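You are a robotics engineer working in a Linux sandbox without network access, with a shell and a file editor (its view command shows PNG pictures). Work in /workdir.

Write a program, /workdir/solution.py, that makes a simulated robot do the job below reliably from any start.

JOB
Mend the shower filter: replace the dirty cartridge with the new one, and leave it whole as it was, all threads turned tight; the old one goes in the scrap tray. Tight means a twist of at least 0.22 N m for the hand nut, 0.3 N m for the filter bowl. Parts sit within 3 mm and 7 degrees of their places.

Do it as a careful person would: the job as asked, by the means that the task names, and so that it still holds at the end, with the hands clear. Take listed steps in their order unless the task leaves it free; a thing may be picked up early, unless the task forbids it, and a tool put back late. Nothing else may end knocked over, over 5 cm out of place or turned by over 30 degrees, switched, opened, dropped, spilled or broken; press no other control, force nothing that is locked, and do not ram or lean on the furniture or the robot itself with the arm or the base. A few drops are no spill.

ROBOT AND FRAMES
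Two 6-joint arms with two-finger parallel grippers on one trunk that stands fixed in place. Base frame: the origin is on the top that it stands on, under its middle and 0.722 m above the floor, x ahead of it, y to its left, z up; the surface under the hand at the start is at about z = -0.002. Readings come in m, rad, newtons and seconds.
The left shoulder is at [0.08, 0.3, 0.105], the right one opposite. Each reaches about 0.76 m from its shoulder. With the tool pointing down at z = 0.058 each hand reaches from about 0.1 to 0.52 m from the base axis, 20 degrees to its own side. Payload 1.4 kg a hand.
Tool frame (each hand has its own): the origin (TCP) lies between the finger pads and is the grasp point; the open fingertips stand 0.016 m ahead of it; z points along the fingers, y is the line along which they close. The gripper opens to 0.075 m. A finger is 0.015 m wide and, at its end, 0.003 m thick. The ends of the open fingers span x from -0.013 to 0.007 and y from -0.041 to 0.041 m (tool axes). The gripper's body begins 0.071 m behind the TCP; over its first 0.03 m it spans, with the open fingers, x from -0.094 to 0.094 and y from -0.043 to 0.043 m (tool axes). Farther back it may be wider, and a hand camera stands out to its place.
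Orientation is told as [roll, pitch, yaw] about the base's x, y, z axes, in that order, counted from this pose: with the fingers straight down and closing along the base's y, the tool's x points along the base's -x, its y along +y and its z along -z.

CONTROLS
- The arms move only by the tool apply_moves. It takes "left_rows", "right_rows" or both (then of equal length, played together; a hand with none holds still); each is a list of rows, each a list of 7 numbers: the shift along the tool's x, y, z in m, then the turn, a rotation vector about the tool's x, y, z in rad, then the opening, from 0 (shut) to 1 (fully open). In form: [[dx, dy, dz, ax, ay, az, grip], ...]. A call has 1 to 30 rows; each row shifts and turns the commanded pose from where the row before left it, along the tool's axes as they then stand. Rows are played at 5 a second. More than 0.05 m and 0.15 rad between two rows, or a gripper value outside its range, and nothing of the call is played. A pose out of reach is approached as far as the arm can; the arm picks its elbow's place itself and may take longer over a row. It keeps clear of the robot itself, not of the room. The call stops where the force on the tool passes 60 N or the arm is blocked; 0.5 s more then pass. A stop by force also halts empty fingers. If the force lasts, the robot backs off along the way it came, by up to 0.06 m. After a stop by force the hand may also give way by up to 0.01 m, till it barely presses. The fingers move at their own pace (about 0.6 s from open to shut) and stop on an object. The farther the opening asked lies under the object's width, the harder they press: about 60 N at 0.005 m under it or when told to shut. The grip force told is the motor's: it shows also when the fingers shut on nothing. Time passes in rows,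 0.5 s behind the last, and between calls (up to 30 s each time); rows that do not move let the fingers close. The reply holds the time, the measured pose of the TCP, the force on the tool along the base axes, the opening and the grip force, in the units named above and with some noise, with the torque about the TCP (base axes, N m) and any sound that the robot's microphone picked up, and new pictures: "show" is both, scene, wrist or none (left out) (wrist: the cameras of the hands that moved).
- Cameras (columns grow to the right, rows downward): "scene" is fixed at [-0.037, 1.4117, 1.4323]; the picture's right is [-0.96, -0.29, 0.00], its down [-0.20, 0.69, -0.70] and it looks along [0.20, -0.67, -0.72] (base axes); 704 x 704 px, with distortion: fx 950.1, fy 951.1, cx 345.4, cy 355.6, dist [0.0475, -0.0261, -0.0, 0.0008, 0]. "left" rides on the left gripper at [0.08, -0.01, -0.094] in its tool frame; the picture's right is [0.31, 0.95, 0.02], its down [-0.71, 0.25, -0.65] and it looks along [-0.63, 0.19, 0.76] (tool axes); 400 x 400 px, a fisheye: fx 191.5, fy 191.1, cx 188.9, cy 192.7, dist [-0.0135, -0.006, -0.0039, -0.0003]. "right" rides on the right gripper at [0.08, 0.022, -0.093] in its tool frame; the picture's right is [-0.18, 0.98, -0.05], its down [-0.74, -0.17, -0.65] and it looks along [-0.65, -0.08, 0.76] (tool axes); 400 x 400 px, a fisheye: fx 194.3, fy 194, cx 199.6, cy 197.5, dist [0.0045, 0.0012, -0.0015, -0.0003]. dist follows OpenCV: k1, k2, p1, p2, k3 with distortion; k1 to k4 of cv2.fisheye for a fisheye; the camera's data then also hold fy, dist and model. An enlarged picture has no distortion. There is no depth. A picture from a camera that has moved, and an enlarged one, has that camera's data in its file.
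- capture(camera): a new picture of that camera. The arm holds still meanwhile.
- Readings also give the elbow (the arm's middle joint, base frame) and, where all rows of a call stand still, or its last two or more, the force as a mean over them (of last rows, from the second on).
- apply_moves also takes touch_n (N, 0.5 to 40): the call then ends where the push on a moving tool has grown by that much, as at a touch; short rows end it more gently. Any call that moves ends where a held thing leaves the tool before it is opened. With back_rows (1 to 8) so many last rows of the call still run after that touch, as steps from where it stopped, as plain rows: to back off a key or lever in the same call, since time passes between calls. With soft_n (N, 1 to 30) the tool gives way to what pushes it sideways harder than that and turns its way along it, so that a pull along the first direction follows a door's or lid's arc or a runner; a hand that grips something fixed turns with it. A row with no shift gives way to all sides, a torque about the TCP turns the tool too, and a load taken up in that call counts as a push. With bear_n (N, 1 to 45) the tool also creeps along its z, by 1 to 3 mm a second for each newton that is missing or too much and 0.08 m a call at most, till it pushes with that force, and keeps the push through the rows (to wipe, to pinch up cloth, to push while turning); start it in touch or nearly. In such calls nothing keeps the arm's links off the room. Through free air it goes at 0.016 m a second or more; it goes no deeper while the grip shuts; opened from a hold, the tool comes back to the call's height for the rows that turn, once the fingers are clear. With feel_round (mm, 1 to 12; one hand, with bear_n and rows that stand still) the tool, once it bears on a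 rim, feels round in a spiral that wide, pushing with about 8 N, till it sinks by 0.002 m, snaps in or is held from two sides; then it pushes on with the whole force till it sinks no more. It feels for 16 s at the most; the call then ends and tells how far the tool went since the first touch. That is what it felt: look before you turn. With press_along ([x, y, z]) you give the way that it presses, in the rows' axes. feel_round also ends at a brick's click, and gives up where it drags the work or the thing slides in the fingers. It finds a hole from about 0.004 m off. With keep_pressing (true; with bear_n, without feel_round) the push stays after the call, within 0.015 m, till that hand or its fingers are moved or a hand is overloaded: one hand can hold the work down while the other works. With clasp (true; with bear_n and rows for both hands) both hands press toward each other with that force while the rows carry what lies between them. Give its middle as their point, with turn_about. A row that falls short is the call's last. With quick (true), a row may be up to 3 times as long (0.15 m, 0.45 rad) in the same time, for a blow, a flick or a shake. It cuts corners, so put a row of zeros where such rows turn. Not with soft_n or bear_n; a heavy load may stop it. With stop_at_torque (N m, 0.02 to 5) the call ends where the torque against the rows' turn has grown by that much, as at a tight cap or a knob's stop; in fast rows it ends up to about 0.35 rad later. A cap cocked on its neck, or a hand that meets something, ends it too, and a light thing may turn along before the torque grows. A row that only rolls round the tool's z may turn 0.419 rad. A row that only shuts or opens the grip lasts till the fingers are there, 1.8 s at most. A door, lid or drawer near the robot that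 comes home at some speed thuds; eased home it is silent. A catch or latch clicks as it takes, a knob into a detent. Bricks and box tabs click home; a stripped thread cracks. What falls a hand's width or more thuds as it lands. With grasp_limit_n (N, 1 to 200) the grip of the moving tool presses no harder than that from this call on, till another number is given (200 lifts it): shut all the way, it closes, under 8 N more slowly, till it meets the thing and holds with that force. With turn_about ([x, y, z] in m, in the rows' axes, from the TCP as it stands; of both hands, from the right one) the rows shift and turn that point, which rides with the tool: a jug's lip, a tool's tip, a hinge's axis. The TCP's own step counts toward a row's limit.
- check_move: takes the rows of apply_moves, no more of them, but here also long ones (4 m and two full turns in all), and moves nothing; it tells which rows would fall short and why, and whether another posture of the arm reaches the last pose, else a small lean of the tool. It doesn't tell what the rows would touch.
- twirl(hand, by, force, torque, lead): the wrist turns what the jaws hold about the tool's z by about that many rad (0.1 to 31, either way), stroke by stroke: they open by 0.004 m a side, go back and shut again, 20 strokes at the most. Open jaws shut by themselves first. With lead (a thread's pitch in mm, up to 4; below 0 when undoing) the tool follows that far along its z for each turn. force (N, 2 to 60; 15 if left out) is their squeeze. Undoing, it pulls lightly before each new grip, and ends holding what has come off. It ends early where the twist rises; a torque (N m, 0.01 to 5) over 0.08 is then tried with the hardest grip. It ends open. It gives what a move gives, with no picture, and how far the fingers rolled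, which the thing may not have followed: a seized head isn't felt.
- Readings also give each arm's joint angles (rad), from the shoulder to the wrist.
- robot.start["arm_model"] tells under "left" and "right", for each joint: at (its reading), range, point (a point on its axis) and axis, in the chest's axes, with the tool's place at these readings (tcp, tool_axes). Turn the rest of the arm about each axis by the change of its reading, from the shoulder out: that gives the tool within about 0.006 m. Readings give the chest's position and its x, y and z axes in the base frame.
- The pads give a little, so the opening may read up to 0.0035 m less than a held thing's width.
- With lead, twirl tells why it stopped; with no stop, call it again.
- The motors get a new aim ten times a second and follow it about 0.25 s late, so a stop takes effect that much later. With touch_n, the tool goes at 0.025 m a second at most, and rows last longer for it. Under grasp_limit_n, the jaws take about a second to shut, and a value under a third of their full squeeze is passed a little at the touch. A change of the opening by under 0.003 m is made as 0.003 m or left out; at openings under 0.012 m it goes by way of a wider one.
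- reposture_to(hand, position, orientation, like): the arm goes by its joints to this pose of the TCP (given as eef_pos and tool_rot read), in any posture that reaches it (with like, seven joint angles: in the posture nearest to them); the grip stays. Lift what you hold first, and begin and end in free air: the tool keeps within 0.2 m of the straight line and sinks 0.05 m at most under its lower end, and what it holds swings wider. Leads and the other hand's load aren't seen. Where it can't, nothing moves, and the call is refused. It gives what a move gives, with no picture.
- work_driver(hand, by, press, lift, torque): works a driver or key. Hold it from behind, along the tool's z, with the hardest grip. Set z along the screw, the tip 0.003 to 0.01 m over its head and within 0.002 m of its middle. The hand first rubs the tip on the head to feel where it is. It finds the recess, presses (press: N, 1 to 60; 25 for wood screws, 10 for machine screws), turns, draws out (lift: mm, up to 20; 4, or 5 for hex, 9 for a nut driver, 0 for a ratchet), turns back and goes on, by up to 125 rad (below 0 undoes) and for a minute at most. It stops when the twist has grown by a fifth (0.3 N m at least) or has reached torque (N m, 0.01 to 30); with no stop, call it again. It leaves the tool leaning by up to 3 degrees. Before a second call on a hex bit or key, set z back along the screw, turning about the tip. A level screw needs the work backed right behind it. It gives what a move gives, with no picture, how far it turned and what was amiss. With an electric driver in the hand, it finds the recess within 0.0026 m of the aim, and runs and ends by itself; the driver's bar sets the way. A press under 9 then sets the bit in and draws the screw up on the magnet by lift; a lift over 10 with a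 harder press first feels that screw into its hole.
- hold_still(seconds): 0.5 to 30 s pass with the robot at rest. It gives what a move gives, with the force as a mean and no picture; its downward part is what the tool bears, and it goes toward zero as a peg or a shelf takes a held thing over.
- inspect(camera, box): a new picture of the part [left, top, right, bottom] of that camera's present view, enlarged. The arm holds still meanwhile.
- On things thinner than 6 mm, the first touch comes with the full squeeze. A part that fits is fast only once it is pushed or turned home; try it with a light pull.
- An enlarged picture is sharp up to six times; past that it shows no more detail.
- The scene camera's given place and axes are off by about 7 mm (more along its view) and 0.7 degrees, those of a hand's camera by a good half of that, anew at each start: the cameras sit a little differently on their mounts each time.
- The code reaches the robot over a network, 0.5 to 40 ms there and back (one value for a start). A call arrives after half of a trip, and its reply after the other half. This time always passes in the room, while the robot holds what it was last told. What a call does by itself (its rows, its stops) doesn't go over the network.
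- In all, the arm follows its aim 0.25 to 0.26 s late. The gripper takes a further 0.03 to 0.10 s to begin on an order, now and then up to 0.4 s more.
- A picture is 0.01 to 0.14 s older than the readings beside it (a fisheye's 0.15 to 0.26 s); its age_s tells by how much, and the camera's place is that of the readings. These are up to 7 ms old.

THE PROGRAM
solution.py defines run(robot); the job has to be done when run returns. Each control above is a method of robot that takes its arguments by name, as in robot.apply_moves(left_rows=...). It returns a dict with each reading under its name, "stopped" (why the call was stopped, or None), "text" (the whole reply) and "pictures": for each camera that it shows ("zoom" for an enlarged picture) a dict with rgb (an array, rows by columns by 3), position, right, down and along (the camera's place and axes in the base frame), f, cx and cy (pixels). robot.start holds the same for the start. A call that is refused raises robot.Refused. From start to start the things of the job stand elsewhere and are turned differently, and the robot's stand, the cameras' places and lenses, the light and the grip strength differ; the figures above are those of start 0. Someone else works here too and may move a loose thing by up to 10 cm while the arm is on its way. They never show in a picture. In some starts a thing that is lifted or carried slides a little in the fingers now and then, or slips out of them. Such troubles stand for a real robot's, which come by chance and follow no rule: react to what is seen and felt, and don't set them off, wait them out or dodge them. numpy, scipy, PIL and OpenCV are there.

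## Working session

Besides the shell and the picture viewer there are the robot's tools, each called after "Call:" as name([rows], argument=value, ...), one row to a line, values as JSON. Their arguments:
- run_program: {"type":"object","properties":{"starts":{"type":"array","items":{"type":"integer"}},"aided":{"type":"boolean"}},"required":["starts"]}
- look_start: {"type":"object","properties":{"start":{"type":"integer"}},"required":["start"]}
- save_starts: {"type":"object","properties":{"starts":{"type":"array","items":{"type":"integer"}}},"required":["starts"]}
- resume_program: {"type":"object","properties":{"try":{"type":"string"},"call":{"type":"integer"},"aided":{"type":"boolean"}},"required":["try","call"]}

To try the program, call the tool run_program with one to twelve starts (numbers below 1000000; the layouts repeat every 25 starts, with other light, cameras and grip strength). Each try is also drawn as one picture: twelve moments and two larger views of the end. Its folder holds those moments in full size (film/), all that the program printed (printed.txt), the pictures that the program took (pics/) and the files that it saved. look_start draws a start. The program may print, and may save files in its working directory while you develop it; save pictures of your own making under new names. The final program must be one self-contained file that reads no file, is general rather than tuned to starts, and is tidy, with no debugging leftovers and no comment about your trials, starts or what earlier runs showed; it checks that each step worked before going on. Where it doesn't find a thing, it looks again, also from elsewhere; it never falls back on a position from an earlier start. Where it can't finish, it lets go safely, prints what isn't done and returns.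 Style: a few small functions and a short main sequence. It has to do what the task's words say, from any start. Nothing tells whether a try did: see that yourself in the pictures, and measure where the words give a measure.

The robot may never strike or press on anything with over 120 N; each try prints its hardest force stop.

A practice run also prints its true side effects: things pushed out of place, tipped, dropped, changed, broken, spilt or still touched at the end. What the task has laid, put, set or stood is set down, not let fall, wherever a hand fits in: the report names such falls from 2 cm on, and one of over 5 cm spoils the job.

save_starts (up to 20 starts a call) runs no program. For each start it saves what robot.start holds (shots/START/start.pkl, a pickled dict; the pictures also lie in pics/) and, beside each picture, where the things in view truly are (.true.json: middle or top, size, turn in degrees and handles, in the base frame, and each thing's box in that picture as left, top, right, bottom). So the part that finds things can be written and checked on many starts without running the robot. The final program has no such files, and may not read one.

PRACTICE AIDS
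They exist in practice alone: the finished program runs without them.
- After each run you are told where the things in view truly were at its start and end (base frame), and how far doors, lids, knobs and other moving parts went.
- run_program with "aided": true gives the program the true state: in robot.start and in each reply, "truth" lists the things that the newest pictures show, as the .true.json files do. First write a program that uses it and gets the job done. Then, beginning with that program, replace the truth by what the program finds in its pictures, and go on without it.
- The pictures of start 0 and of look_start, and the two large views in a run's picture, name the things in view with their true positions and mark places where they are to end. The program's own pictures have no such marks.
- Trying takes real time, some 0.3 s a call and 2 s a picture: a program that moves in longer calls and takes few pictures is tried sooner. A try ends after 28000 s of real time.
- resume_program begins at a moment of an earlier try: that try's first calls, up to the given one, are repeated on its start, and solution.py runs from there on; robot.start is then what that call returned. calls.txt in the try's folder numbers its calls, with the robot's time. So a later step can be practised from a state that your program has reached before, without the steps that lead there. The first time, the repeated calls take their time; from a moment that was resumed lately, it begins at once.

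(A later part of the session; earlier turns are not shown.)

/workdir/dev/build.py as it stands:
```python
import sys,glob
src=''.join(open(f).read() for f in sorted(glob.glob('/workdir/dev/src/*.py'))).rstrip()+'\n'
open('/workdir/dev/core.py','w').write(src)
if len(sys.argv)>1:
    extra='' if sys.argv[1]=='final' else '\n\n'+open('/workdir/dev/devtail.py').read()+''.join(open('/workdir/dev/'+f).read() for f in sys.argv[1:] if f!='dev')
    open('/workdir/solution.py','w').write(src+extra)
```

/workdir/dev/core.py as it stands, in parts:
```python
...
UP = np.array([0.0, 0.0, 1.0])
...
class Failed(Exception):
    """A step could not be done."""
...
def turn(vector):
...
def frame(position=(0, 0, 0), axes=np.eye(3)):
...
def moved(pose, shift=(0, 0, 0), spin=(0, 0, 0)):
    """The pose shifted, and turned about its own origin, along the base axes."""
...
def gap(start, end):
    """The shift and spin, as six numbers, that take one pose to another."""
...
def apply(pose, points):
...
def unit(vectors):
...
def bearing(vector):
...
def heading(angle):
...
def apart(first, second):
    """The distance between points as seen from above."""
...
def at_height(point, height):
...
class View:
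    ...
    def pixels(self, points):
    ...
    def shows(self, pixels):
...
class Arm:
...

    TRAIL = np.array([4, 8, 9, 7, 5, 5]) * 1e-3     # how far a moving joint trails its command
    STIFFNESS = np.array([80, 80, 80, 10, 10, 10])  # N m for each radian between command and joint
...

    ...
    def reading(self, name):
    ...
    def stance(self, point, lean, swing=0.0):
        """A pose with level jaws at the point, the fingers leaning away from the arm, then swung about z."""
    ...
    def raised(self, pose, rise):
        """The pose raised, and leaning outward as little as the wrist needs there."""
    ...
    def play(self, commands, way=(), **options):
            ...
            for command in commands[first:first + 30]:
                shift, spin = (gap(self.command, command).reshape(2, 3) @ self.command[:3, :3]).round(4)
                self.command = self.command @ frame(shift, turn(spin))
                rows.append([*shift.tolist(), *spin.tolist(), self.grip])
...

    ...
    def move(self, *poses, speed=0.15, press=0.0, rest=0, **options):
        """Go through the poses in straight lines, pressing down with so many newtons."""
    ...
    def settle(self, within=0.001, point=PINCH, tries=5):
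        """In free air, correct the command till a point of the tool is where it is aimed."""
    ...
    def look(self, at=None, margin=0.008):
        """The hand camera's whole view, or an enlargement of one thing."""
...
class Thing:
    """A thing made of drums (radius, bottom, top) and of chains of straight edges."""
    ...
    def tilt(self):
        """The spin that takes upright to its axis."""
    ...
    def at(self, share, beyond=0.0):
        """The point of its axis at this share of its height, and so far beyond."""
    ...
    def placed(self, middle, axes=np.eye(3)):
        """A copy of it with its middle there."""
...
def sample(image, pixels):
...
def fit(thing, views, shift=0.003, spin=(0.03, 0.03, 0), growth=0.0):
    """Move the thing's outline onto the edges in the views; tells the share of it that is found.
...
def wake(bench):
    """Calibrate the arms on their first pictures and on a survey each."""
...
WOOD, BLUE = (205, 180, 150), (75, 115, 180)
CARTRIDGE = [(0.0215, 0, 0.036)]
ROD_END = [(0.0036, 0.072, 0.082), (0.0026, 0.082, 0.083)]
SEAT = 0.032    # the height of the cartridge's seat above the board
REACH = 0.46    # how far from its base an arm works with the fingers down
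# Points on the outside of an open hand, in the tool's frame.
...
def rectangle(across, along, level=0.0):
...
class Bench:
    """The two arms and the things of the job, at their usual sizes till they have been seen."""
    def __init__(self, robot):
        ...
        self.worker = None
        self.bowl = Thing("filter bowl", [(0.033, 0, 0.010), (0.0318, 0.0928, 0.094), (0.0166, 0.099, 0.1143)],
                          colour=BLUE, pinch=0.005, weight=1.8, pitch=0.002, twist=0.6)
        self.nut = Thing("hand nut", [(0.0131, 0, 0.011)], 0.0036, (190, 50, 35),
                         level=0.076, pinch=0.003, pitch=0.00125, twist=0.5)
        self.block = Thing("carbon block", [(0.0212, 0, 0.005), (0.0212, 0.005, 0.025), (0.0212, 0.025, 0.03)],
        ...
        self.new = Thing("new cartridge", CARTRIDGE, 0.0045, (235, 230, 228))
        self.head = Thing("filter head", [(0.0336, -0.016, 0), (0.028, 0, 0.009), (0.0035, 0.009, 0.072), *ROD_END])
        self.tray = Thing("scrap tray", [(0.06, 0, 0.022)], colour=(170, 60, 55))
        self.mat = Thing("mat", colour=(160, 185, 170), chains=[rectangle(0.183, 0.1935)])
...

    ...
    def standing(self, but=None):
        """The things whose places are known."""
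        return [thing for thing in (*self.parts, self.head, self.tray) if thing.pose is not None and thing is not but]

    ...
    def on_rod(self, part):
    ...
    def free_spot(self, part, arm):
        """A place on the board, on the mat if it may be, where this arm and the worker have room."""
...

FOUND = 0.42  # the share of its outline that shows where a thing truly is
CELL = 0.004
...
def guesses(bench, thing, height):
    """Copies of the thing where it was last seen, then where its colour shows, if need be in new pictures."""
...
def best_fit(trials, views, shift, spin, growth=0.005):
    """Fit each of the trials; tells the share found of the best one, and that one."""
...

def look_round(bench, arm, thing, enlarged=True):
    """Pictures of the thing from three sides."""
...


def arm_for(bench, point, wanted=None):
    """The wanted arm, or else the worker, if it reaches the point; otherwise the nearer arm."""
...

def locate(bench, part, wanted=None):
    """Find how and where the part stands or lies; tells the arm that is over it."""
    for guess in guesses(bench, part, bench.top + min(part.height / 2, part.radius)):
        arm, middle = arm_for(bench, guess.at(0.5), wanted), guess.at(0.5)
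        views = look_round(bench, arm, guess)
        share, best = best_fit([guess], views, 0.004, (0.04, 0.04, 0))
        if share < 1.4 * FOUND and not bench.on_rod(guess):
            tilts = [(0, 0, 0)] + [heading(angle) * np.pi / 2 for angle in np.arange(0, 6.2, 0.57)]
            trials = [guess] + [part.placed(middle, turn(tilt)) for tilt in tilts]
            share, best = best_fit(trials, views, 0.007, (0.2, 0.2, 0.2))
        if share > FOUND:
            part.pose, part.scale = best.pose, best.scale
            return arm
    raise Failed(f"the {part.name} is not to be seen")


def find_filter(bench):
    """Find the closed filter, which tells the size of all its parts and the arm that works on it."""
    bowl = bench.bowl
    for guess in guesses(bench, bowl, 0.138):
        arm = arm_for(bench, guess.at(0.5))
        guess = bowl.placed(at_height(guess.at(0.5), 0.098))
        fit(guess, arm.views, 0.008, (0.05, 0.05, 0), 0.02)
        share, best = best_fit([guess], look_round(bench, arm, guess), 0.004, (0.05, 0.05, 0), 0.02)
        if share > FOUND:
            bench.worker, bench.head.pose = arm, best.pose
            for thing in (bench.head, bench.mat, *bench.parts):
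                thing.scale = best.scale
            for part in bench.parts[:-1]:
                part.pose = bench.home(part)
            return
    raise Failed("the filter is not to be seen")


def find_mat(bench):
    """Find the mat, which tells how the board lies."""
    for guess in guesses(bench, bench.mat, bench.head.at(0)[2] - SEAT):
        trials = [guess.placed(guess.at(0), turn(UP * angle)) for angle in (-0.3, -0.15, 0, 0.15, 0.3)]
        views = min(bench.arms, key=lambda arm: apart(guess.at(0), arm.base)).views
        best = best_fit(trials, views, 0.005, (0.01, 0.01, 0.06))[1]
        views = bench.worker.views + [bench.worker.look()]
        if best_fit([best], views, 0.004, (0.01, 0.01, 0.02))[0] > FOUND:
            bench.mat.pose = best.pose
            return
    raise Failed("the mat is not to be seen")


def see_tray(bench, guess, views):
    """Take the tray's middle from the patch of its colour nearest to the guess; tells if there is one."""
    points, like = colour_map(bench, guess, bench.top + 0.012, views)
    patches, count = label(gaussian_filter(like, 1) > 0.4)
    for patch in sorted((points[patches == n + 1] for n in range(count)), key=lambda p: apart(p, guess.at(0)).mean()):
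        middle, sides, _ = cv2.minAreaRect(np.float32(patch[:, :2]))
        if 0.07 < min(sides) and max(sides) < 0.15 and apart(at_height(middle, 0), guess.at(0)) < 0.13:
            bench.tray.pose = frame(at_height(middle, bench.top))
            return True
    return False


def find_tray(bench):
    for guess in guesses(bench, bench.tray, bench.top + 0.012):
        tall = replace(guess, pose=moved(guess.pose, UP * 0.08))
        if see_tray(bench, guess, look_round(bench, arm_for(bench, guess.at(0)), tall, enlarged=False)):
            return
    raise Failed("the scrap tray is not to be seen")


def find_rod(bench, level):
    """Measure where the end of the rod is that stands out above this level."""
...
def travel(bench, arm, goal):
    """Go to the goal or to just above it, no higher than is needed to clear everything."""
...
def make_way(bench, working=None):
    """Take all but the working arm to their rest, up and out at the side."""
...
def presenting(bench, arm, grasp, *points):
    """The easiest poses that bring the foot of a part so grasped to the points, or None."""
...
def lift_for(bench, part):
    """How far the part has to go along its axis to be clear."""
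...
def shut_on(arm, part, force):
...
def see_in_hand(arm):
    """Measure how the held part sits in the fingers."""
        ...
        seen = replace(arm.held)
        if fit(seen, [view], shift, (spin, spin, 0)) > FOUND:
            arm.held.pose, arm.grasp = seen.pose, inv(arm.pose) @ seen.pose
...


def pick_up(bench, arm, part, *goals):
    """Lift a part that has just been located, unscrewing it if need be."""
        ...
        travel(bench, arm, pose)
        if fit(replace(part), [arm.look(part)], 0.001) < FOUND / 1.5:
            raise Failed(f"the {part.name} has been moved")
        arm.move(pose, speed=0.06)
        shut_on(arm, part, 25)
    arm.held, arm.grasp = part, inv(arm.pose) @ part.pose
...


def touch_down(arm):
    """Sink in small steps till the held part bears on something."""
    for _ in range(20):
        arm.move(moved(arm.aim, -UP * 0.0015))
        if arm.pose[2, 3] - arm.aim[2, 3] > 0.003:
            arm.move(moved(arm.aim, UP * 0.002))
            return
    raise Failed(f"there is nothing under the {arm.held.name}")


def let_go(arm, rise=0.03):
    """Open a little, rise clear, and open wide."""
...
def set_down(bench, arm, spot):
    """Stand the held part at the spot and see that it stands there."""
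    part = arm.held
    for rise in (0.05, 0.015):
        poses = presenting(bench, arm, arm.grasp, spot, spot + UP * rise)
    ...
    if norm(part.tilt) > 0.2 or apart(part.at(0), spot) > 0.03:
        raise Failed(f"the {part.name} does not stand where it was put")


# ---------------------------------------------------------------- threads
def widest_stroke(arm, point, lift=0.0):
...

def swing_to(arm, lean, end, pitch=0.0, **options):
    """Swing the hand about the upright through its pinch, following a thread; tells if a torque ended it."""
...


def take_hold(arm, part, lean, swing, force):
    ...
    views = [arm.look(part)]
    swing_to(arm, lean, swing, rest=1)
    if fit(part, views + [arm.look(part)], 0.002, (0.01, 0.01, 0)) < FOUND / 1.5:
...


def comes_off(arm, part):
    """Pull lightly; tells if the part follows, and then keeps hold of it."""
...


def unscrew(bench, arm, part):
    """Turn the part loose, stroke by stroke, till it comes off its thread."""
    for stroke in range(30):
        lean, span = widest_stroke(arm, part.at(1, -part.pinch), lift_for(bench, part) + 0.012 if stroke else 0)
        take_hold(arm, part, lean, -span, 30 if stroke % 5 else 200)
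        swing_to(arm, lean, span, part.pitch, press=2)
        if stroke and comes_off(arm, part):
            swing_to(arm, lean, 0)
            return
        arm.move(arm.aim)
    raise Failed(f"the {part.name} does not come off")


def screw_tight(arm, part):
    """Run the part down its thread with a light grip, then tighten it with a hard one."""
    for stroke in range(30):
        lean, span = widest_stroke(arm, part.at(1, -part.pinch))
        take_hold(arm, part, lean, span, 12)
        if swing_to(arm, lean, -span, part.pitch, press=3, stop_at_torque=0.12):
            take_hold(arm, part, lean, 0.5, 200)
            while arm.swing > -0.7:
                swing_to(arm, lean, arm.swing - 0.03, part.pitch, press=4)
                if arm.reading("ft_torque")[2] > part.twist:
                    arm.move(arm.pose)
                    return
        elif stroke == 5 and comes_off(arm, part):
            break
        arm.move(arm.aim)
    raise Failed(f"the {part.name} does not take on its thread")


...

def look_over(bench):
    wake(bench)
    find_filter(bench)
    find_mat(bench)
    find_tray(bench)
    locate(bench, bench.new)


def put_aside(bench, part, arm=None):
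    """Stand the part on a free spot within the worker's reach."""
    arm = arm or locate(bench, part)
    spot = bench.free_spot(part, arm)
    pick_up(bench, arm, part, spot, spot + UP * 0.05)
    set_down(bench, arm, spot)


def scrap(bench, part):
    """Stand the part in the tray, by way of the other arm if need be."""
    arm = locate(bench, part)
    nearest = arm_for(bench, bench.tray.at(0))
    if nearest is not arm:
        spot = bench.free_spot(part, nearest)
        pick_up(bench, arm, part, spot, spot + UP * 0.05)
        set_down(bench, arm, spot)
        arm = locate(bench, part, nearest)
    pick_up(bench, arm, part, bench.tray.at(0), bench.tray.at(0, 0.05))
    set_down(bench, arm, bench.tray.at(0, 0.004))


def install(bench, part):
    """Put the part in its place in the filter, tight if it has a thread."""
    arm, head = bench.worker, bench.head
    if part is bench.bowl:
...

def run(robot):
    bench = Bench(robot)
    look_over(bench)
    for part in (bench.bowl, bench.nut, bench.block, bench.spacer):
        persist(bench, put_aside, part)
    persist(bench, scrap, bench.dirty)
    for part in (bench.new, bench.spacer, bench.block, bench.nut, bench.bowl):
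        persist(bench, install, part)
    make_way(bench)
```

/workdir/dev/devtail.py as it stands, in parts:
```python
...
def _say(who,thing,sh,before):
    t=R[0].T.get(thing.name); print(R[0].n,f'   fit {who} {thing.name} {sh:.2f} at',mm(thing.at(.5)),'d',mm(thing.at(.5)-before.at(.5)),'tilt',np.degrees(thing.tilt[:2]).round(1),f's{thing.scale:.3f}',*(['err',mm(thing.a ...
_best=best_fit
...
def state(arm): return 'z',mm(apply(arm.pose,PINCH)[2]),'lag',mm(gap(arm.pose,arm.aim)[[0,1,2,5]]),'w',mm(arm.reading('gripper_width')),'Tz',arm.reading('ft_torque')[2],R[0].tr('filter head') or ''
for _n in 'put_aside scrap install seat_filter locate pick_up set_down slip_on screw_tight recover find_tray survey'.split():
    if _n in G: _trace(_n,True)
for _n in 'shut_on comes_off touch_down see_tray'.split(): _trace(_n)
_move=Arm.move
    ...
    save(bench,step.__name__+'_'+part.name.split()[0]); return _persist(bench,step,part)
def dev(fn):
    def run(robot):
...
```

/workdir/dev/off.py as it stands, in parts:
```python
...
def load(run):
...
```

View /workdir/dev/m1.png

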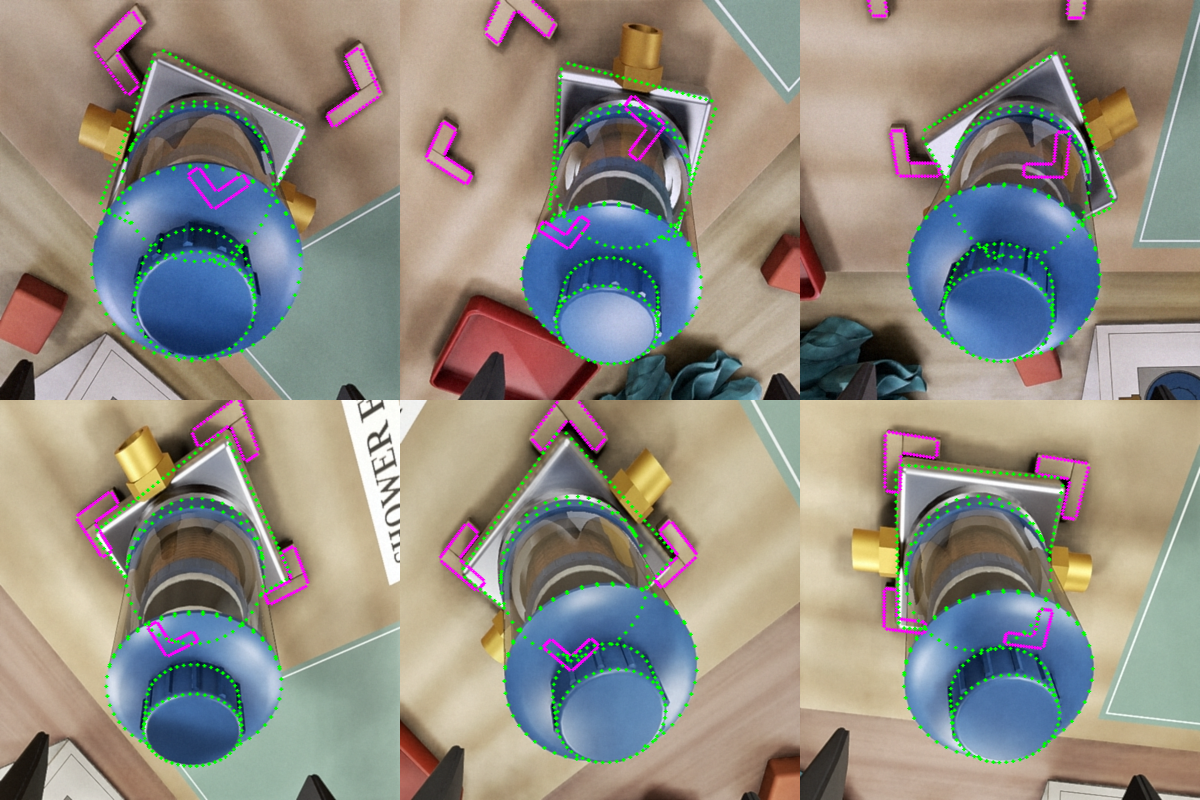

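```bash
cd /workdir/dev; cat > w6.py <<'EOF'
from w3 import *
ims=[]; tot=0
W,Z=np.meshgrid(np.arange(.03,.045,.0001),np.arange(.03,-.005,-.0001))
for run in RUNS:
    if run<'017': continue
    d,vs,b,T=setup(run)
    f=[f for f in fits(d,'bowl') if f[0]<100][-1]; views=[vs[i] for i in f[4]]; bowl=f[3]; s=bowl.scale
    if run>'018': views+=[vs[i] for i in [f for f in fits(d,'bowl','take_hold')][0][4]]
    whole=Thing('filter',[(r,a+SEAT,c+SEAT) for r,a,c in b.bowl.drums],chains=[rectangle(.0756,.0756,.012)],scale=s)
    yaw=np.radians(T['filter head']['yaw']+90); best=None
    for dy in np.arange(-.05,.051,.0125):
        pose=frame(bowl.at(0,-SEAT*s),turn(bowl.tilt)@turn(UP*(yaw+dy))); acc=0
        for v in views:
            for k in range(4):
                Pk=pose@frame(axes=turn(UP*k*np.pi/2))
                for t in (-.031,-.027,-.023,-.019,.019,.023,.027,.031):
                    P=apply(Pk,s*np.dstack([W,W*0+t,Z])[::2,::2]); px=v.pixels(P); al=unit(v.pixels(P+1e-4*Pk[:3,1])-px)
                    r,dn=(sample(x,px) for x in v.slopes); c=norm(r*al[...,1:]-dn*al[...,:1],axis=-1); kk=norm(r*al[...,:1]+dn*al[...,1:],axis=-1)
                    acc=acc+v.shows(px)*c**2/(c**2+20*kk**2+.08**2)
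        if best is None or acc.max()>best.max(): best=acc
    e=best/best.max(); tot=tot+e
    pk=np.argwhere((e==maximum_filter(e,5))&(e>.75)); pk=sorted(pk,key=lambda p:-e[tuple(p)])[:4]
    print(run[-3:],[(round(W[tuple(2*p)]*1e3,1).item(),round(Z[tuple(2*p)]*1e3,1).item(),round(e[tuple(p)],2).item()) for p in pk])
    ims.append(e)
ims.append(tot/tot.max())
sheet([cv2.resize(cv2.applyColorMap((255*e**2).astype(np.uint8),cv2.COLORMAP_INFERNO)[...,::-1],None,fx=1.5,fy=1.5) for e in ims],10)
EOF
timeout 560 python3 w6.py
```

```text
100 [(35.4, 17.6, 1.0), (36.8, 14.2, 0.95), (36.4, 15.4, 0.94), (36.2, 14.6, 0.94)]
103 [(36.6, 16.8, 1.0), (37.8, 13.8, 0.97), (35.2, 20.2, 0.89), (37.2, 19.8, 0.88)]
105 [(36.2, 14.6, 1.0), (36.0, 13.4, 0.96), (34.8, 18.2, 0.9), (37.6, 11.8, 0.88)]
107 [(36.4, 15.6, 1.0), (36.0, 13.6, 0.91), (35.2, 19.2, 0.9), (35.4, 18.0, 0.89)]
109 [(36.6, 13.4, 1.0), (35.2, 16.8, 0.94), (34.8, 18.4, 0.93), (35.6, 9.4, 0.9)]
114 [(36.6, 17.4, 1.0), (36.2, 14.6, 0.84), (34.6, 17.8, 0.79)]
110 [(37.4, 11.8, 1.0), (36.0, 15.8, 0.96), (35.8, 14.8, 0.95), (36.8, 17.8, 0.92)]
112 [(36.2, 16.6, 1.0), (35.4, 18.4, 0.93), (36.8, 14.6, 0.92), (36.6, 12.4, 0.88)]
113 [(36.4, 15.6, 1.0), (36.2, 13.8, 0.95), (35.8, 17.6, 0.9)]
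```

```bash
cd /workdir/dev; cat > w7.py <<'EOF'
import pickle,glob,numpy as np
for p in sorted(glob.glob('/workdir/runs/0*/log.pkl')):
    try: d=pickle.load(open(p,'rb')); log=d['log'] if isinstance(d,dict) else d
    except Exception as e: continue
    first={}; said=set()
    for i,x in enumerate(log):
        for t in x[2].get('truth',[]):
            if 'centre' not in t: continue
            f=first.setdefault(t['name'],t)
            if np.linalg.norm(np.subtract(f['centre'],t['centre'])[:2])>.006 and t['name'] not in said:
                said.add(t['name'])
                if abs(f['centre'][2]-t['centre'][2])<.015: print(p.split('/')[3],i,x[2].get('time'),t['name'],f['centre'],t['centre'],f['tilt'],t['tilt'])
EOF
timeout 560 python3 w7.py
```

```text
013_start12 25 465.3 hand nut [0.337, 0.208, 0.147] [0.343, 0.207, 0.134] 3 0
013_start12 164 598.5 filter bowl [0.397, 0.448, 0.065] [0.414, 0.456, 0.065] 0 0
```

```bash
cd /workdir/dev; cat > w8.py <<'EOF'
from off import *
rng=np.random.default_rng(1)
cases={}
for run in sorted(os.path.basename(p) for p in glob.glob('/workdir/runs/01[78]_*')):
    d,vs=load(run); F=[f for f in fits(d,'new') if f[0]<140]; n=max(F,key=lambda f:f[-1])[0]; F=[f for f in F if f[0]==n]
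    cases[run[-3:]]=(F[0][2],max(F,key=lambda f:f[-1])[3],[vs[i] for i in F[0][4]],d['log'][n][2] and vs[F[0][4][0]].truth.get('new cartridge'))
def wide(guess,views):
    tilts=[(0,0,0)]+[heading(a)*l for l in (.4,np.pi/2) for a in np.arange(0,6.2,.9)]
    best=guess
    for _ in range(2):
        share,best=best_fit([best]+[guess.placed(best.at(.5),turn(t)) for t in tilts],views,.008,(.2,.2,.2))
        if share>.58: break
    return share,best,_
for k,(g,b,views,t) in cases.items():
    if k not in('100','105','114','112'): continue
    t0=time.time(); sh,ref,_=wide(g,views); out=[]
    for i in range(8):
        o=unit(rng.normal(size=3))*.02; s2,x,n=wide(g.placed(ref.at(.5)+o),views); out.append(f'{s2:.2f}/{norm(x.at(.5)-ref.at(.5))*1e3:.0f}/{n}')
    print(k,f'{sh:.2f}',np.degrees(norm(ref.tilt)).round(1),t and t['tilt'],out,round(time.time()-t0),flush=True)
EOF
timeout 570 python3 w8.py
```

```text
100 0.70 89.4 90 ['0.71/0/1', '0.70/0/1', '0.70/0/1', '0.71/0/1', '0.40/14/1', '0.37/9/1', '0.70/0/1', '0.59/1/1'] 24
105 0.71 89.8 90 ['0.71/0/1', '0.71/0/0', '0.71/0/0', '0.72/0/0', '0.39/5/1', '0.31/18/1', '0.23/12/1', '0.71/0/1'] 21
114 0.66 25.7 25 ['0.66/0/1', '0.66/0/1', '0.66/0/1', '0.66/0/1', '0.52/3/1', '0.65/0/1', '0.65/0/1', '0.65/0/1'] 25
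112 0.72 0.2 0 ['0.73/0/1', '0.73/0/0', '0.73/0/0', '0.73/0/1', '0.73/0/0', '0.73/0/1', '0.73/0/0', '0.71/0/0'] 18
```

```bash
cd /workdir/dev; cp -r src src_ctx3; cat > ed.py <<'EOF'
import re,glob
def sub(old,new,count=1):
    hits=[f for f in sorted(glob.glob('/workdir/dev/src/*.py')) if old in open(f).read()]
    assert len(hits)==1,(old,hits)
    s=open(hits[0]).read(); assert count==0 or s.count(old)==count,(old,s.count(old))
    open(hits[0],'w').write(s.replace(old,new))
def func(name,new):
    """replace a top-level function by new text (may hold several functions, or none)"""
    for f in sorted(glob.glob('/workdir/dev/src/*.py')):
        s=open(f).read(); m=re.search(r'^def %s\(.*?(?=^\S|\Z)'%name,s,re.S|re.M)
        if m:
            open(f,'w').write(s[:m.start()]+(new.strip('\n')+'\n\n\n' if new.strip() else '')+s[m.end():]); return
    raise KeyError(name)
EOF
cat > p3.py <<'EOF'
from ed import *
# rows never too long
sub('''                shift, spin = (gap(self.command, command).reshape(2, 3) @ self.command[:3, :3]).round(4)
''','''                step = gap(self.command, command).reshape(2, 3) @ self.command[:3, :3]
                shift, spin = (step / max(1, *(norm(step, axis=1) / self.LONGEST_ROW))).round(4)
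''')
sub('''    TRAIL = np.array''','''    LONGEST_ROW = (0.049, 0.149)
    TRAIL = np.array''')
# things
sub('''ROD_END =''','''BOWL = [(0.033, 0, 0.010), (0.0318, 0.0928, 0.094), (0.0166, 0.099, 0.1143)]
CRADLE_BLOCK = np.array([(23, 39), (39, 39), (39, 23), (46, 23), (46, 46), (23, 46), (23, 39)]) / 1000
MAT_TO_CRADLE = np.array([0, -0.195, 0])
ROD_END =''')
sub('''        self.bowl = Thing("filter bowl", [(0.033, 0, 0.010), (0.0318, 0.0928, 0.094), (0.0166, 0.099, 0.1143)],
                          colour=BLUE, pinch=0.005, weight=1.8, pitch=0.002, twist=0.6)''',
'''        self.bowl = Thing("filter bowl", BOWL, colour=BLUE, pinch=0.005, weight=1.8, pitch=0.002, twist=0.6)''')
sub("level=0.076, pinch=0.003","level=0.075, pinch=0.003")
sub('''        self.tray = Thing(''','''        self.filter = Thing("filter", [(radius, low + SEAT, high + SEAT) for radius, low, high in BOWL], colour=BLUE,
                            chains=[rectangle(0.0728, 0.0728, 0.0155)], pinch=0.005, weight=4)
        self.cradle = Thing("cradle", chains=[[(*corner, 0.0065) for corner in CRADLE_BLOCK * sides]
                                              for sides in itertools.product((1, -1), repeat=2)])
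        self.tray = Thing(''')
sub('''        return [thing for thing in (*self.parts, self.head, self.tray) if thing.pose is not None and thing is not but]''',
'''        things = (*self.parts, self.head, self.filter, self.tray)
        return [thing for thing in things if thing.pose is not None and thing is not but]''')
sub('FOUND = 0.42 ','FOUND = 0.4 ')
func('locate','''
def locate(bench, part, wanted=None):
    """Find how and where the part stands or lies; tells the arm that is over it."""
    tilts = [0 * UP] + [heading(0.57 * n) * np.pi / 2 for n in range(11)] + [heading(1.05 * n) * 0.4 for n in range(6)]
    for guess in guesses(bench, part, bench.top + min(part.height / 2, part.radius)):
        arm = arm_for(bench, guess.at(0.5), wanted)
        views = look_round(bench, arm, guess)
        share, best = best_fit([guess], views, 0.004, (0.04, 0.04, 0))
        for _ in range(3):
            if share < 1.4 * FOUND and not bench.on_rod(guess):
                trials = [best] + [part.placed(best.at(0.5), turn(tilt)) for tilt in tilts]
                share, best = best_fit(trials, views, 0.008, (0.2, 0.2, 0.2))
        if share > FOUND:
            part.pose, part.scale = best.pose, best.scale
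            return arm
    raise Failed(f"the {part.name} is not to be seen")
''')
func('find_filter','''
def find_filter(bench):
    """Find the closed filter, which tells the size of all its parts and the arm that works on it."""
    for guess in guesses(bench, bench.filter, 0.138):
        arm, best = arm_for(bench, guess.at(0.5)), guess.placed(at_height(guess.at(0.5), 0.082))
        for enlarged, shift in ((False, 0.008), (True, 0.003)):
            trials = [best.placed(best.at(0.5), turn(best.tilt) @ turn(UP * yaw)) for yaw in np.arange(-0.8, 0.8, 0.16)]
            share, best = best_fit(trials, look_round(bench, arm, best, enlarged), shift, (0.05, 0.05, 0.08), 0.02)
        if share > FOUND:
            bench.worker, bench.filter.pose = arm, best.pose
            for thing in (bench.filter, bench.head, bench.cradle, bench.mat, *bench.parts):
                thing.scale = best.scale
            return
    raise Failed("the filter is not to be seen")
''')
func('find_mat','''
def find_mat(bench):
    """Find the mat, by its colour or beside the filter; it tells how the board lies."""
    foot, mat = bench.filter.at(0), bench.mat
    for guess in guesses(bench, mat, foot[2]):
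        trials = [mat.placed(middle, turn(UP * yaw)) for yaw in np.arange(-0.3, 0.31, 0.075)
                  for middle in (guess.at(0), foot - turn(UP * yaw) @ MAT_TO_CRADLE * mat.scale)]
        views = min(bench.arms, key=lambda arm: apart(guess.at(0), arm.base)).views
        best = best_fit(trials, views, (0.007, 0.007, 0.004), (0.01, 0.01, 0.04))[1]
        if best_fit([best], bench.worker.views + [bench.worker.look()], 0.004, (0.01, 0.01, 0.02))[0] > 1.1 * FOUND:
            mat.pose = best.pose
            return
    raise Failed("the mat is not to be seen")


def find_cradle(bench):
    """Measure the place of the cradle, of which the filter hides a good part."""
    cradle = bench.cradle
    cradle.pose = bench.mat.pose @ frame(MAT_TO_CRADLE * cradle.scale)
    views = look_round(bench, bench.worker, cradle, bench.filter.at(1)[2])
    trials = [replace(cradle, pose=cradle.pose @ frame((*shift, 0)))
              for shift in itertools.product((0, -0.007, 0.007), repeat=2)]
    cradle.pose = best_fit(trials, views, (0.003, 0.003, 0.002), (0.005, 0.005, 0.02), 0)[1].pose
''')
func('look_round','''
def look_round(bench, arm, thing, above=None, enlarged=True):
    """Pictures of the thing from three sides, with the fingers just over it or above that height."""
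    away = thing.at(0.5) - arm.base
    over = arm.base + heading(bearing(away)) * max(norm(away[:2]), 0.21) + UP * ((above or thing.at(1)[2]) + 0.03)
    views = []
    for swing in (0.9, -0.9, 0):
        travel(bench, arm, arm.stance(over, 0.1, swing))
        views.append(arm.look(thing if enlarged else None, 0.016))
    return views
''')
sub('''            share, best = best_fit(trials, look_round(bench, arm, best, enlarged), shift, (0.05, 0.05, 0.08), 0.02)''',
'''            views = look_round(bench, arm, best, enlarged=enlarged)
            share, best = best_fit(trials, views, shift, (0.05, 0.05, 0.08), 0.02)''')
func('find_tray','''
def find_tray(bench):
    for guess in guesses(bench, bench.tray, bench.top + 0.012):
        if see_tray(bench, guess, look_round(bench, arm_for(bench, guess.at(0)), guess, 0.11, enlarged=False)):
            return
    raise Failed("the scrap tray is not to be seen")
''')
sub("if fit(seen, [view], shift, (spin, spin, 0)) > FOUND:","if fit(seen, [view], shift, (spin, spin, spin)) > FOUND:")
sub("if fit(replace(part), [arm.look(part)], 0.001) < FOUND / 1.5:","if fit(part, [arm.look(part)], 0.001, (0.01, 0.01, 0)) < 0.8 * FOUND:")
sub("shut_on(arm, part, 25)","shut_on(arm, part, 25 + 8 * part.weight)")
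func('touch_down','''
def touch_down(arm):
    """Sink in small steps till the held part bears on something."""
    for _ in range(30):
        arm.move(moved(arm.aim, -UP * 0.002))
        if arm.pose[2, 3] - arm.aim[2, 3] > 0.0035:
            arm.move(moved(arm.aim, UP * (arm.pose[2, 3] - arm.aim[2, 3] - 0.001)))
            return
    raise Failed(f"there is nothing under the {arm.held.name}")
''')
sub("for rise in (0.05, 0.015):","for rise in (0.05, 0.022):")
sub('''        raise Failed(f"the {part.name} does not stand where it was put")
''','''        raise Failed(f"the {part.name} does not stand where it was put")
    part.pose = frame(at_height(part.at(0), spot[2]))
''')
func('swing_to','''
def swing_to(arm, part, end, press=0.0, **options):
    """Swing the hand round the part as far as it reaches; tells if a torque ended it. Pressing, it follows the thread."""
    axis, rise = frame(part.at(1)), part.pitch / (2 * np.pi) if press else 0
    angles = np.linspace(0, end - arm.swing, int(abs(end - arm.swing) / 0.105) + 2)[1:]
    poses = [axis @ frame(UP * rise * angle, turn(UP * angle)) @ inv(axis) @ arm.aim for angle in angles]
    return arm.move(*itertools.takewhile(arm.reaches, poses), press=press, **options)
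''')
sub("swing_to(arm, lean, swing, rest=1)","swing_to(arm, part, swing, rest=1)")
func('comes_off','''
def comes_off(arm, part, least):
    """Pull lightly; tells if the part follows by at least so much, and then keeps hold of it."""
    arm.move(arm.aim)
    aim, height = arm.aim, arm.pose[2, 3]
    if not arm.held:
        arm.held, arm.grasp = part, inv(arm.pose) @ frame(part.at(0))
    arm.move(moved(aim, UP * (height + 0.0055 - aim[2, 3])), speed=0.02)
    if arm.pose[2, 3] < height + least:
        arm.held = None
        arm.move(aim)
    return arm.held is part
''')
func('unscrew','''
def unscrew(bench, arm, part):
    """Turn the part loose, stroke by stroke, till it comes off its thread."""
    for stroke in range(30):
        lean, span = widest_stroke(arm, part.at(1, -part.pinch), lift_for(bench, part) + 0.012 if stroke > 3 else 0)
        take_hold(arm, part, lean, -span, 40 if stroke % 5 else 200)
        swing_to(arm, part, span, press=2)
        if stroke > 3 and comes_off(arm, part, 0.003):
            swing_to(arm, part, 0)
            return
        arm.move(arm.aim)
    raise Failed(f"the {part.name} does not come off")
''')
func('screw_tight','''
def screw_tight(arm, part):
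    """Run the part down its thread with a light grip, then tighten it with a hard one."""
    for _ in range(30):
        lean, span = widest_stroke(arm, part.at(1, -part.pinch))
        take_hold(arm, part, lean, span, 12)
        if swing_to(arm, part, -span, press=3, stop_at_torque=0.12):
            take_hold(arm, part, lean, 0.5, 200)
            for swing in np.arange(0.475, -0.7, -0.025):
                swing_to(arm, part, swing, press=4)
                if arm.reading("ft_torque")[2] > part.twist:
                    arm.move(arm.pose)
                    return
        arm.move(arm.aim)
    raise Failed(f"the {part.name} does not come tight")
''')
func('slip_on','''
def thread_takes(arm, part):
    """Press the part on its thread, turn it back and then forward; tells if that holds it."""
    arm.move(moved(arm.aim, UP * (arm.pose[2, 3] - arm.aim[2, 3] - 0.001)), press=2 + part.weight)
    for end in (1.45, -1.45):
        swing_to(arm, part, end, press=2 + part.weight)
    if comes_off(arm, part, 0.0015):
        swing_to(arm, part, 0)
    return not arm.held


def slip_on(arm, mouth):
    """Lower the held part onto the mouth, at places in a spiral round it, till it goes on."""
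    part = arm.held
    for attempt in range(14):
        place = mouth + heading(2.4 * attempt) * 0.0006 * np.sqrt(attempt)
        above = moved(arm.aim, place + UP * 0.004 - (arm.aim @ arm.grasp)[:3, 3])
        arm.move(above, speed=0.03)
        arm.settle(0.0005, arm.grasp[:3, 3], 4)
        arm.move(moved(above, -UP * (0.007 if part.pitch else 0.01)), speed=0.015)
        arm.move(arm.aim, press=1.5 + part.weight)
        see_in_hand(arm)
        if thread_takes(arm, part) if part.pitch else part.at(0)[2] < mouth[2] - 0.0045:
            return
        arm.move(moved(above, UP * 0.003), speed=0.03, rest=1)
        see_in_hand(arm)
    raise Failed(f"the {part.name} does not go on")
''')
func('look_over','''
def look_over(bench):
    """Calibrate the arms and find all that the job needs."""
    wake(bench)
    find_filter(bench)
    find_mat(bench)
    find_tray(bench)
    locate(bench, bench.new)


def seat(bench, whole):
    """See that the closed filter stands square in the cradle, which keeps its head from turning."""
    arm = bench.worker
    for _ in range(2):
        find_cradle(bench)
        find_filter(bench)
        goals = [bench.cradle.pose @ frame(axes=turn(UP * quarter * np.pi / 2)) for quarter in range(4)]
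        goal = min(goals, key=lambda pose: norm(gap(pose, whole.pose)))
        if (np.abs(gap(goal, whole.pose)) < (0.012, 0.012, 0.0045, 0.04, 0.04, 0.14)).all():
            bench.head.pose, whole.pose = whole.pose @ frame(UP * SEAT * whole.scale), None
            for part in bench.parts[:-1]:
                part.pose = bench.home(part)
            return
        pick_up(bench, arm, whole, goal[:3, 3])
        for _ in range(2):
            arm.move(arm.raised(goal @ inv(arm.grasp), 0.016), speed=0.04, rest=2)
            arm.settle(0.001, arm.grasp[:3, 3])
            see_in_hand(arm)
        touch_down(arm)
        let_go(arm)
    raise Failed("the filter does not go into its cradle")
''')
func('scrap','''
def scrap(bench, part):
    """Stand the part in the tray, by way of the other arm if need be."""
    tray, arm = bench.tray, arm_for(bench, bench.tray.at(0))
    if arm is not bench.worker and (bench.on_rod(part) or arm_for(bench, part.at(0), arm) is not arm):
        put_aside(bench, part, arm)
    pick_up(bench, locate(bench, part, arm), part, tray.at(0), tray.at(0, 0.05))
    find_tray(bench)
    set_down(bench, arm, tray.at(0, 0.004))
    find_tray(bench)
    if apart(part.at(0), tray.at(0)) > 0.03:
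        raise Failed(f"the {part.name} is not in the tray")
''')
func('put_aside','''
def put_aside(bench, part, taker=None):
    """Stand the part on a free spot that the worker reaches, and the arm that is to take it from there."""
    arm = locate(bench, part)
    spot = bench.free_spot(part, taker or arm)
    pick_up(bench, arm, part, spot, spot + UP * 0.05)
    set_down(bench, arm, spot)
''')
func('install','''
def at_hand(bench, part):
    """Tells if the part stands upright, off the rod and within the worker's reach."""
    return norm(part.tilt) < 0.15 and not bench.on_rod(part) and arm_for(bench, part.at(0)) is bench.worker


def bring_over(bench, arm, part):
    """Pick the part up and hold it upright over the end of the rod."""
    above, home = bench.head.at(1, 0.02), bench.home(part)[:3, 3]
    locate(bench, part)
    if not at_hand(bench, part):
        raise Failed(f"the {part.name} has been moved")
    pick_up(bench, arm, part, home, above + UP * 0.01)
    for _ in range(2):
        pose = present(bench, arm, home, above)
    arm.move(pose, speed=0.05)
    arm.settle(0.001, arm.grasp[:3, 3])


def install(bench, part):
    """Put the part in its place in the filter, tight if it has a thread."""
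    arm, head = bench.worker, bench.head
    if not at_hand(bench, part):
        put_aside(bench, part)
    if part is bench.bowl:
        locate(bench, bench.nut)
        head.pose = moved(head.pose, (bench.nut.at(0) - bench.home(bench.nut)[:3, 3]) * [1, 1, 0])
    else:
        find_rod(bench, part.level)
    bring_over(bench, arm, part)
    slip_on(arm, head.at(0, COLLAR * head.scale) if part is bench.bowl else head.at(1))
    level = bench.home(part)[2, 3]
    if part.pitch:
        screw_tight(arm, part)
    else:
        down = head.pose[:3, 2] * (level + 0.002 - part.at(0)[2])
        arm.move(frame(arm.pose[:3, 3] + down, arm.aim[:3, :3]), speed=0.03)
        touch_down(arm)
    let_go(arm)
    part.pose = bench.home(part)
    locate(bench, part)
    if not bench.on_rod(part) or part.at(0)[2] > level + 0.0025:
        raise Failed(f"the {part.name} is not down in its place")
''')
sub('''    for rise in (0.05, 0.022):
        poses = presenting(bench, arm, arm.grasp, spot, spot + UP * rise)
        if not poses:
            raise Failed(f"the {part.name} cannot be stood where it should go")
        travel(bench, arm, poses[1])
        see_in_hand(arm)
    arm.move(poses[1], speed=0.06)
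    arm.settle(0.002, tries=2)
''','''    carry(bench, arm, spot, spot + UP * 0.022)
''')
sub('''    for _ in range(2):
        pose = present(bench, arm, home, above)
    arm.move(pose, speed=0.05)
    arm.settle(0.001, arm.grasp[:3, 3])
''','''    carry(bench, arm, home, above)
''')
sub('''def touch_down(arm):''','''def carry(bench, arm, goal, above):
    """Bring the foot of the held part to the point above the goal, upright."""
    for _ in range(2):
        poses = presenting(bench, arm, arm.grasp, goal, above)
        if not poses:
            raise Failed(f"the {arm.held.name} cannot be brought to its place as it is held")
        travel(bench, arm, poses[1])
        see_in_hand(arm)
    arm.move(poses[1], speed=0.06)
    arm.settle(0.001, arm.grasp[:3, 3], 3)


def touch_down(arm):''')
sub('''(0.028, 0, 0.009), (0.0035, 0.009, 0.072), *ROD_END])''','''(0.028, 0, COLLAR), (0.0035, COLLAR, 0.072), *ROD_END])''')
sub('''REACH = 0.46 ''','''COLLAR = 0.009  # the height of the bowl's thread above that seat
REACH = 0.46 ''')
func('run','''
def run(robot):
    bench = Bench(robot)
    steps = [(seat, bench.filter),
             *[(put_aside, part) for part in (bench.bowl, bench.nut, bench.block, bench.spacer)],
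             (scrap, bench.dirty),
             *[(install, part) for part in (bench.new, bench.spacer, bench.block, bench.nut, bench.bowl)]]
    try:
        look_over(bench)
        for step, part in steps:
            persist(bench, step, part)
        print("The filter is mended and the dirty cartridge is in the scrap tray.")
    except Failed as trouble:
        print(f"The filter is not mended: {trouble}.")
    with contextlib.suppress(Failed):
        make_way(bench)
''')
s=open('devtail.py').read()
s=s.replace("seat_filter locate","seat locate").replace("'shut_on comes_off touch_down see_tray'","'shut_on comes_off touch_down see_tray thread_takes'")
s=s.replace("t=R[0].T.get(thing.name);","t=R[0].T.get(thing.name if thing.name!='filter' else 'filter head');").replace("np.degrees(thing.tilt[:2]).round(1),","np.degrees(np.r_[thing.tilt[:2],[bearing(thing.pose[:3,0])]*bool(len(thing.chains))]).round(1),")
open('devtail.py','w').write(s)
EOF
python3 p3.py && python3 build.py && python3 -m pyflakes core.py 2>&1 | head; python3 -c "import core"
```

```text
python3.13: No module named pyflakes
```

```bash
cd /workdir/dev; cat > p4.py <<'EOF'
from ed import *
sub('''    if comes_off(arm, part, 0.0015):
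        swing_to(arm, part, 0)''','''    if comes_off(arm, part, 0.0015):
        swing_to(arm, part, 1.45)''')
s=open('devtail.py').read()
s=s.replace("def dev(fn):","""_recover=recover; TROUBLES=[0,4]
def recover(bench):
    traceback.print_exc(limit=-1,file=sys.stdout); TROUBLES[0]+=1
    if TROUBLES[0]>TROUBLES[1]: raise KeyboardInterrupt
    _recover(bench)
def dev(fn):""")
open('devtail.py','w').write(s)
EOF
python3 p4.py; cat > e10.py <<'EOF'
@dev
def run(robot):
    bench=Bench(robot); TROUBLES[1]=1
    look_over(bench)
    persist(bench,seat,bench.filter)
    persist(bench,put_aside,bench.new)
    locate(bench,bench.new)
EOF
cat > lg.sh <<'EOF'
#!/bin/bash
# lg.sh run from to
awk -v a=${2:-0} -v b=${3:-99999} '$1+0>0{n=$1+0} n>=a && n<=b' /workdir/runs/$1/out.txt | sed -E 's/\(\[[0-9., -]*\], /(/; s/  +/ /g; s/\[ /[/g' | cut -c1-140 | grep -vE 'CHECKP|^Traceback|^ File|^ raise|^ *[~^]+$'
EOF
chmod +x lg.sh; python3 build.py e10.py
```

```text
(no output)
```

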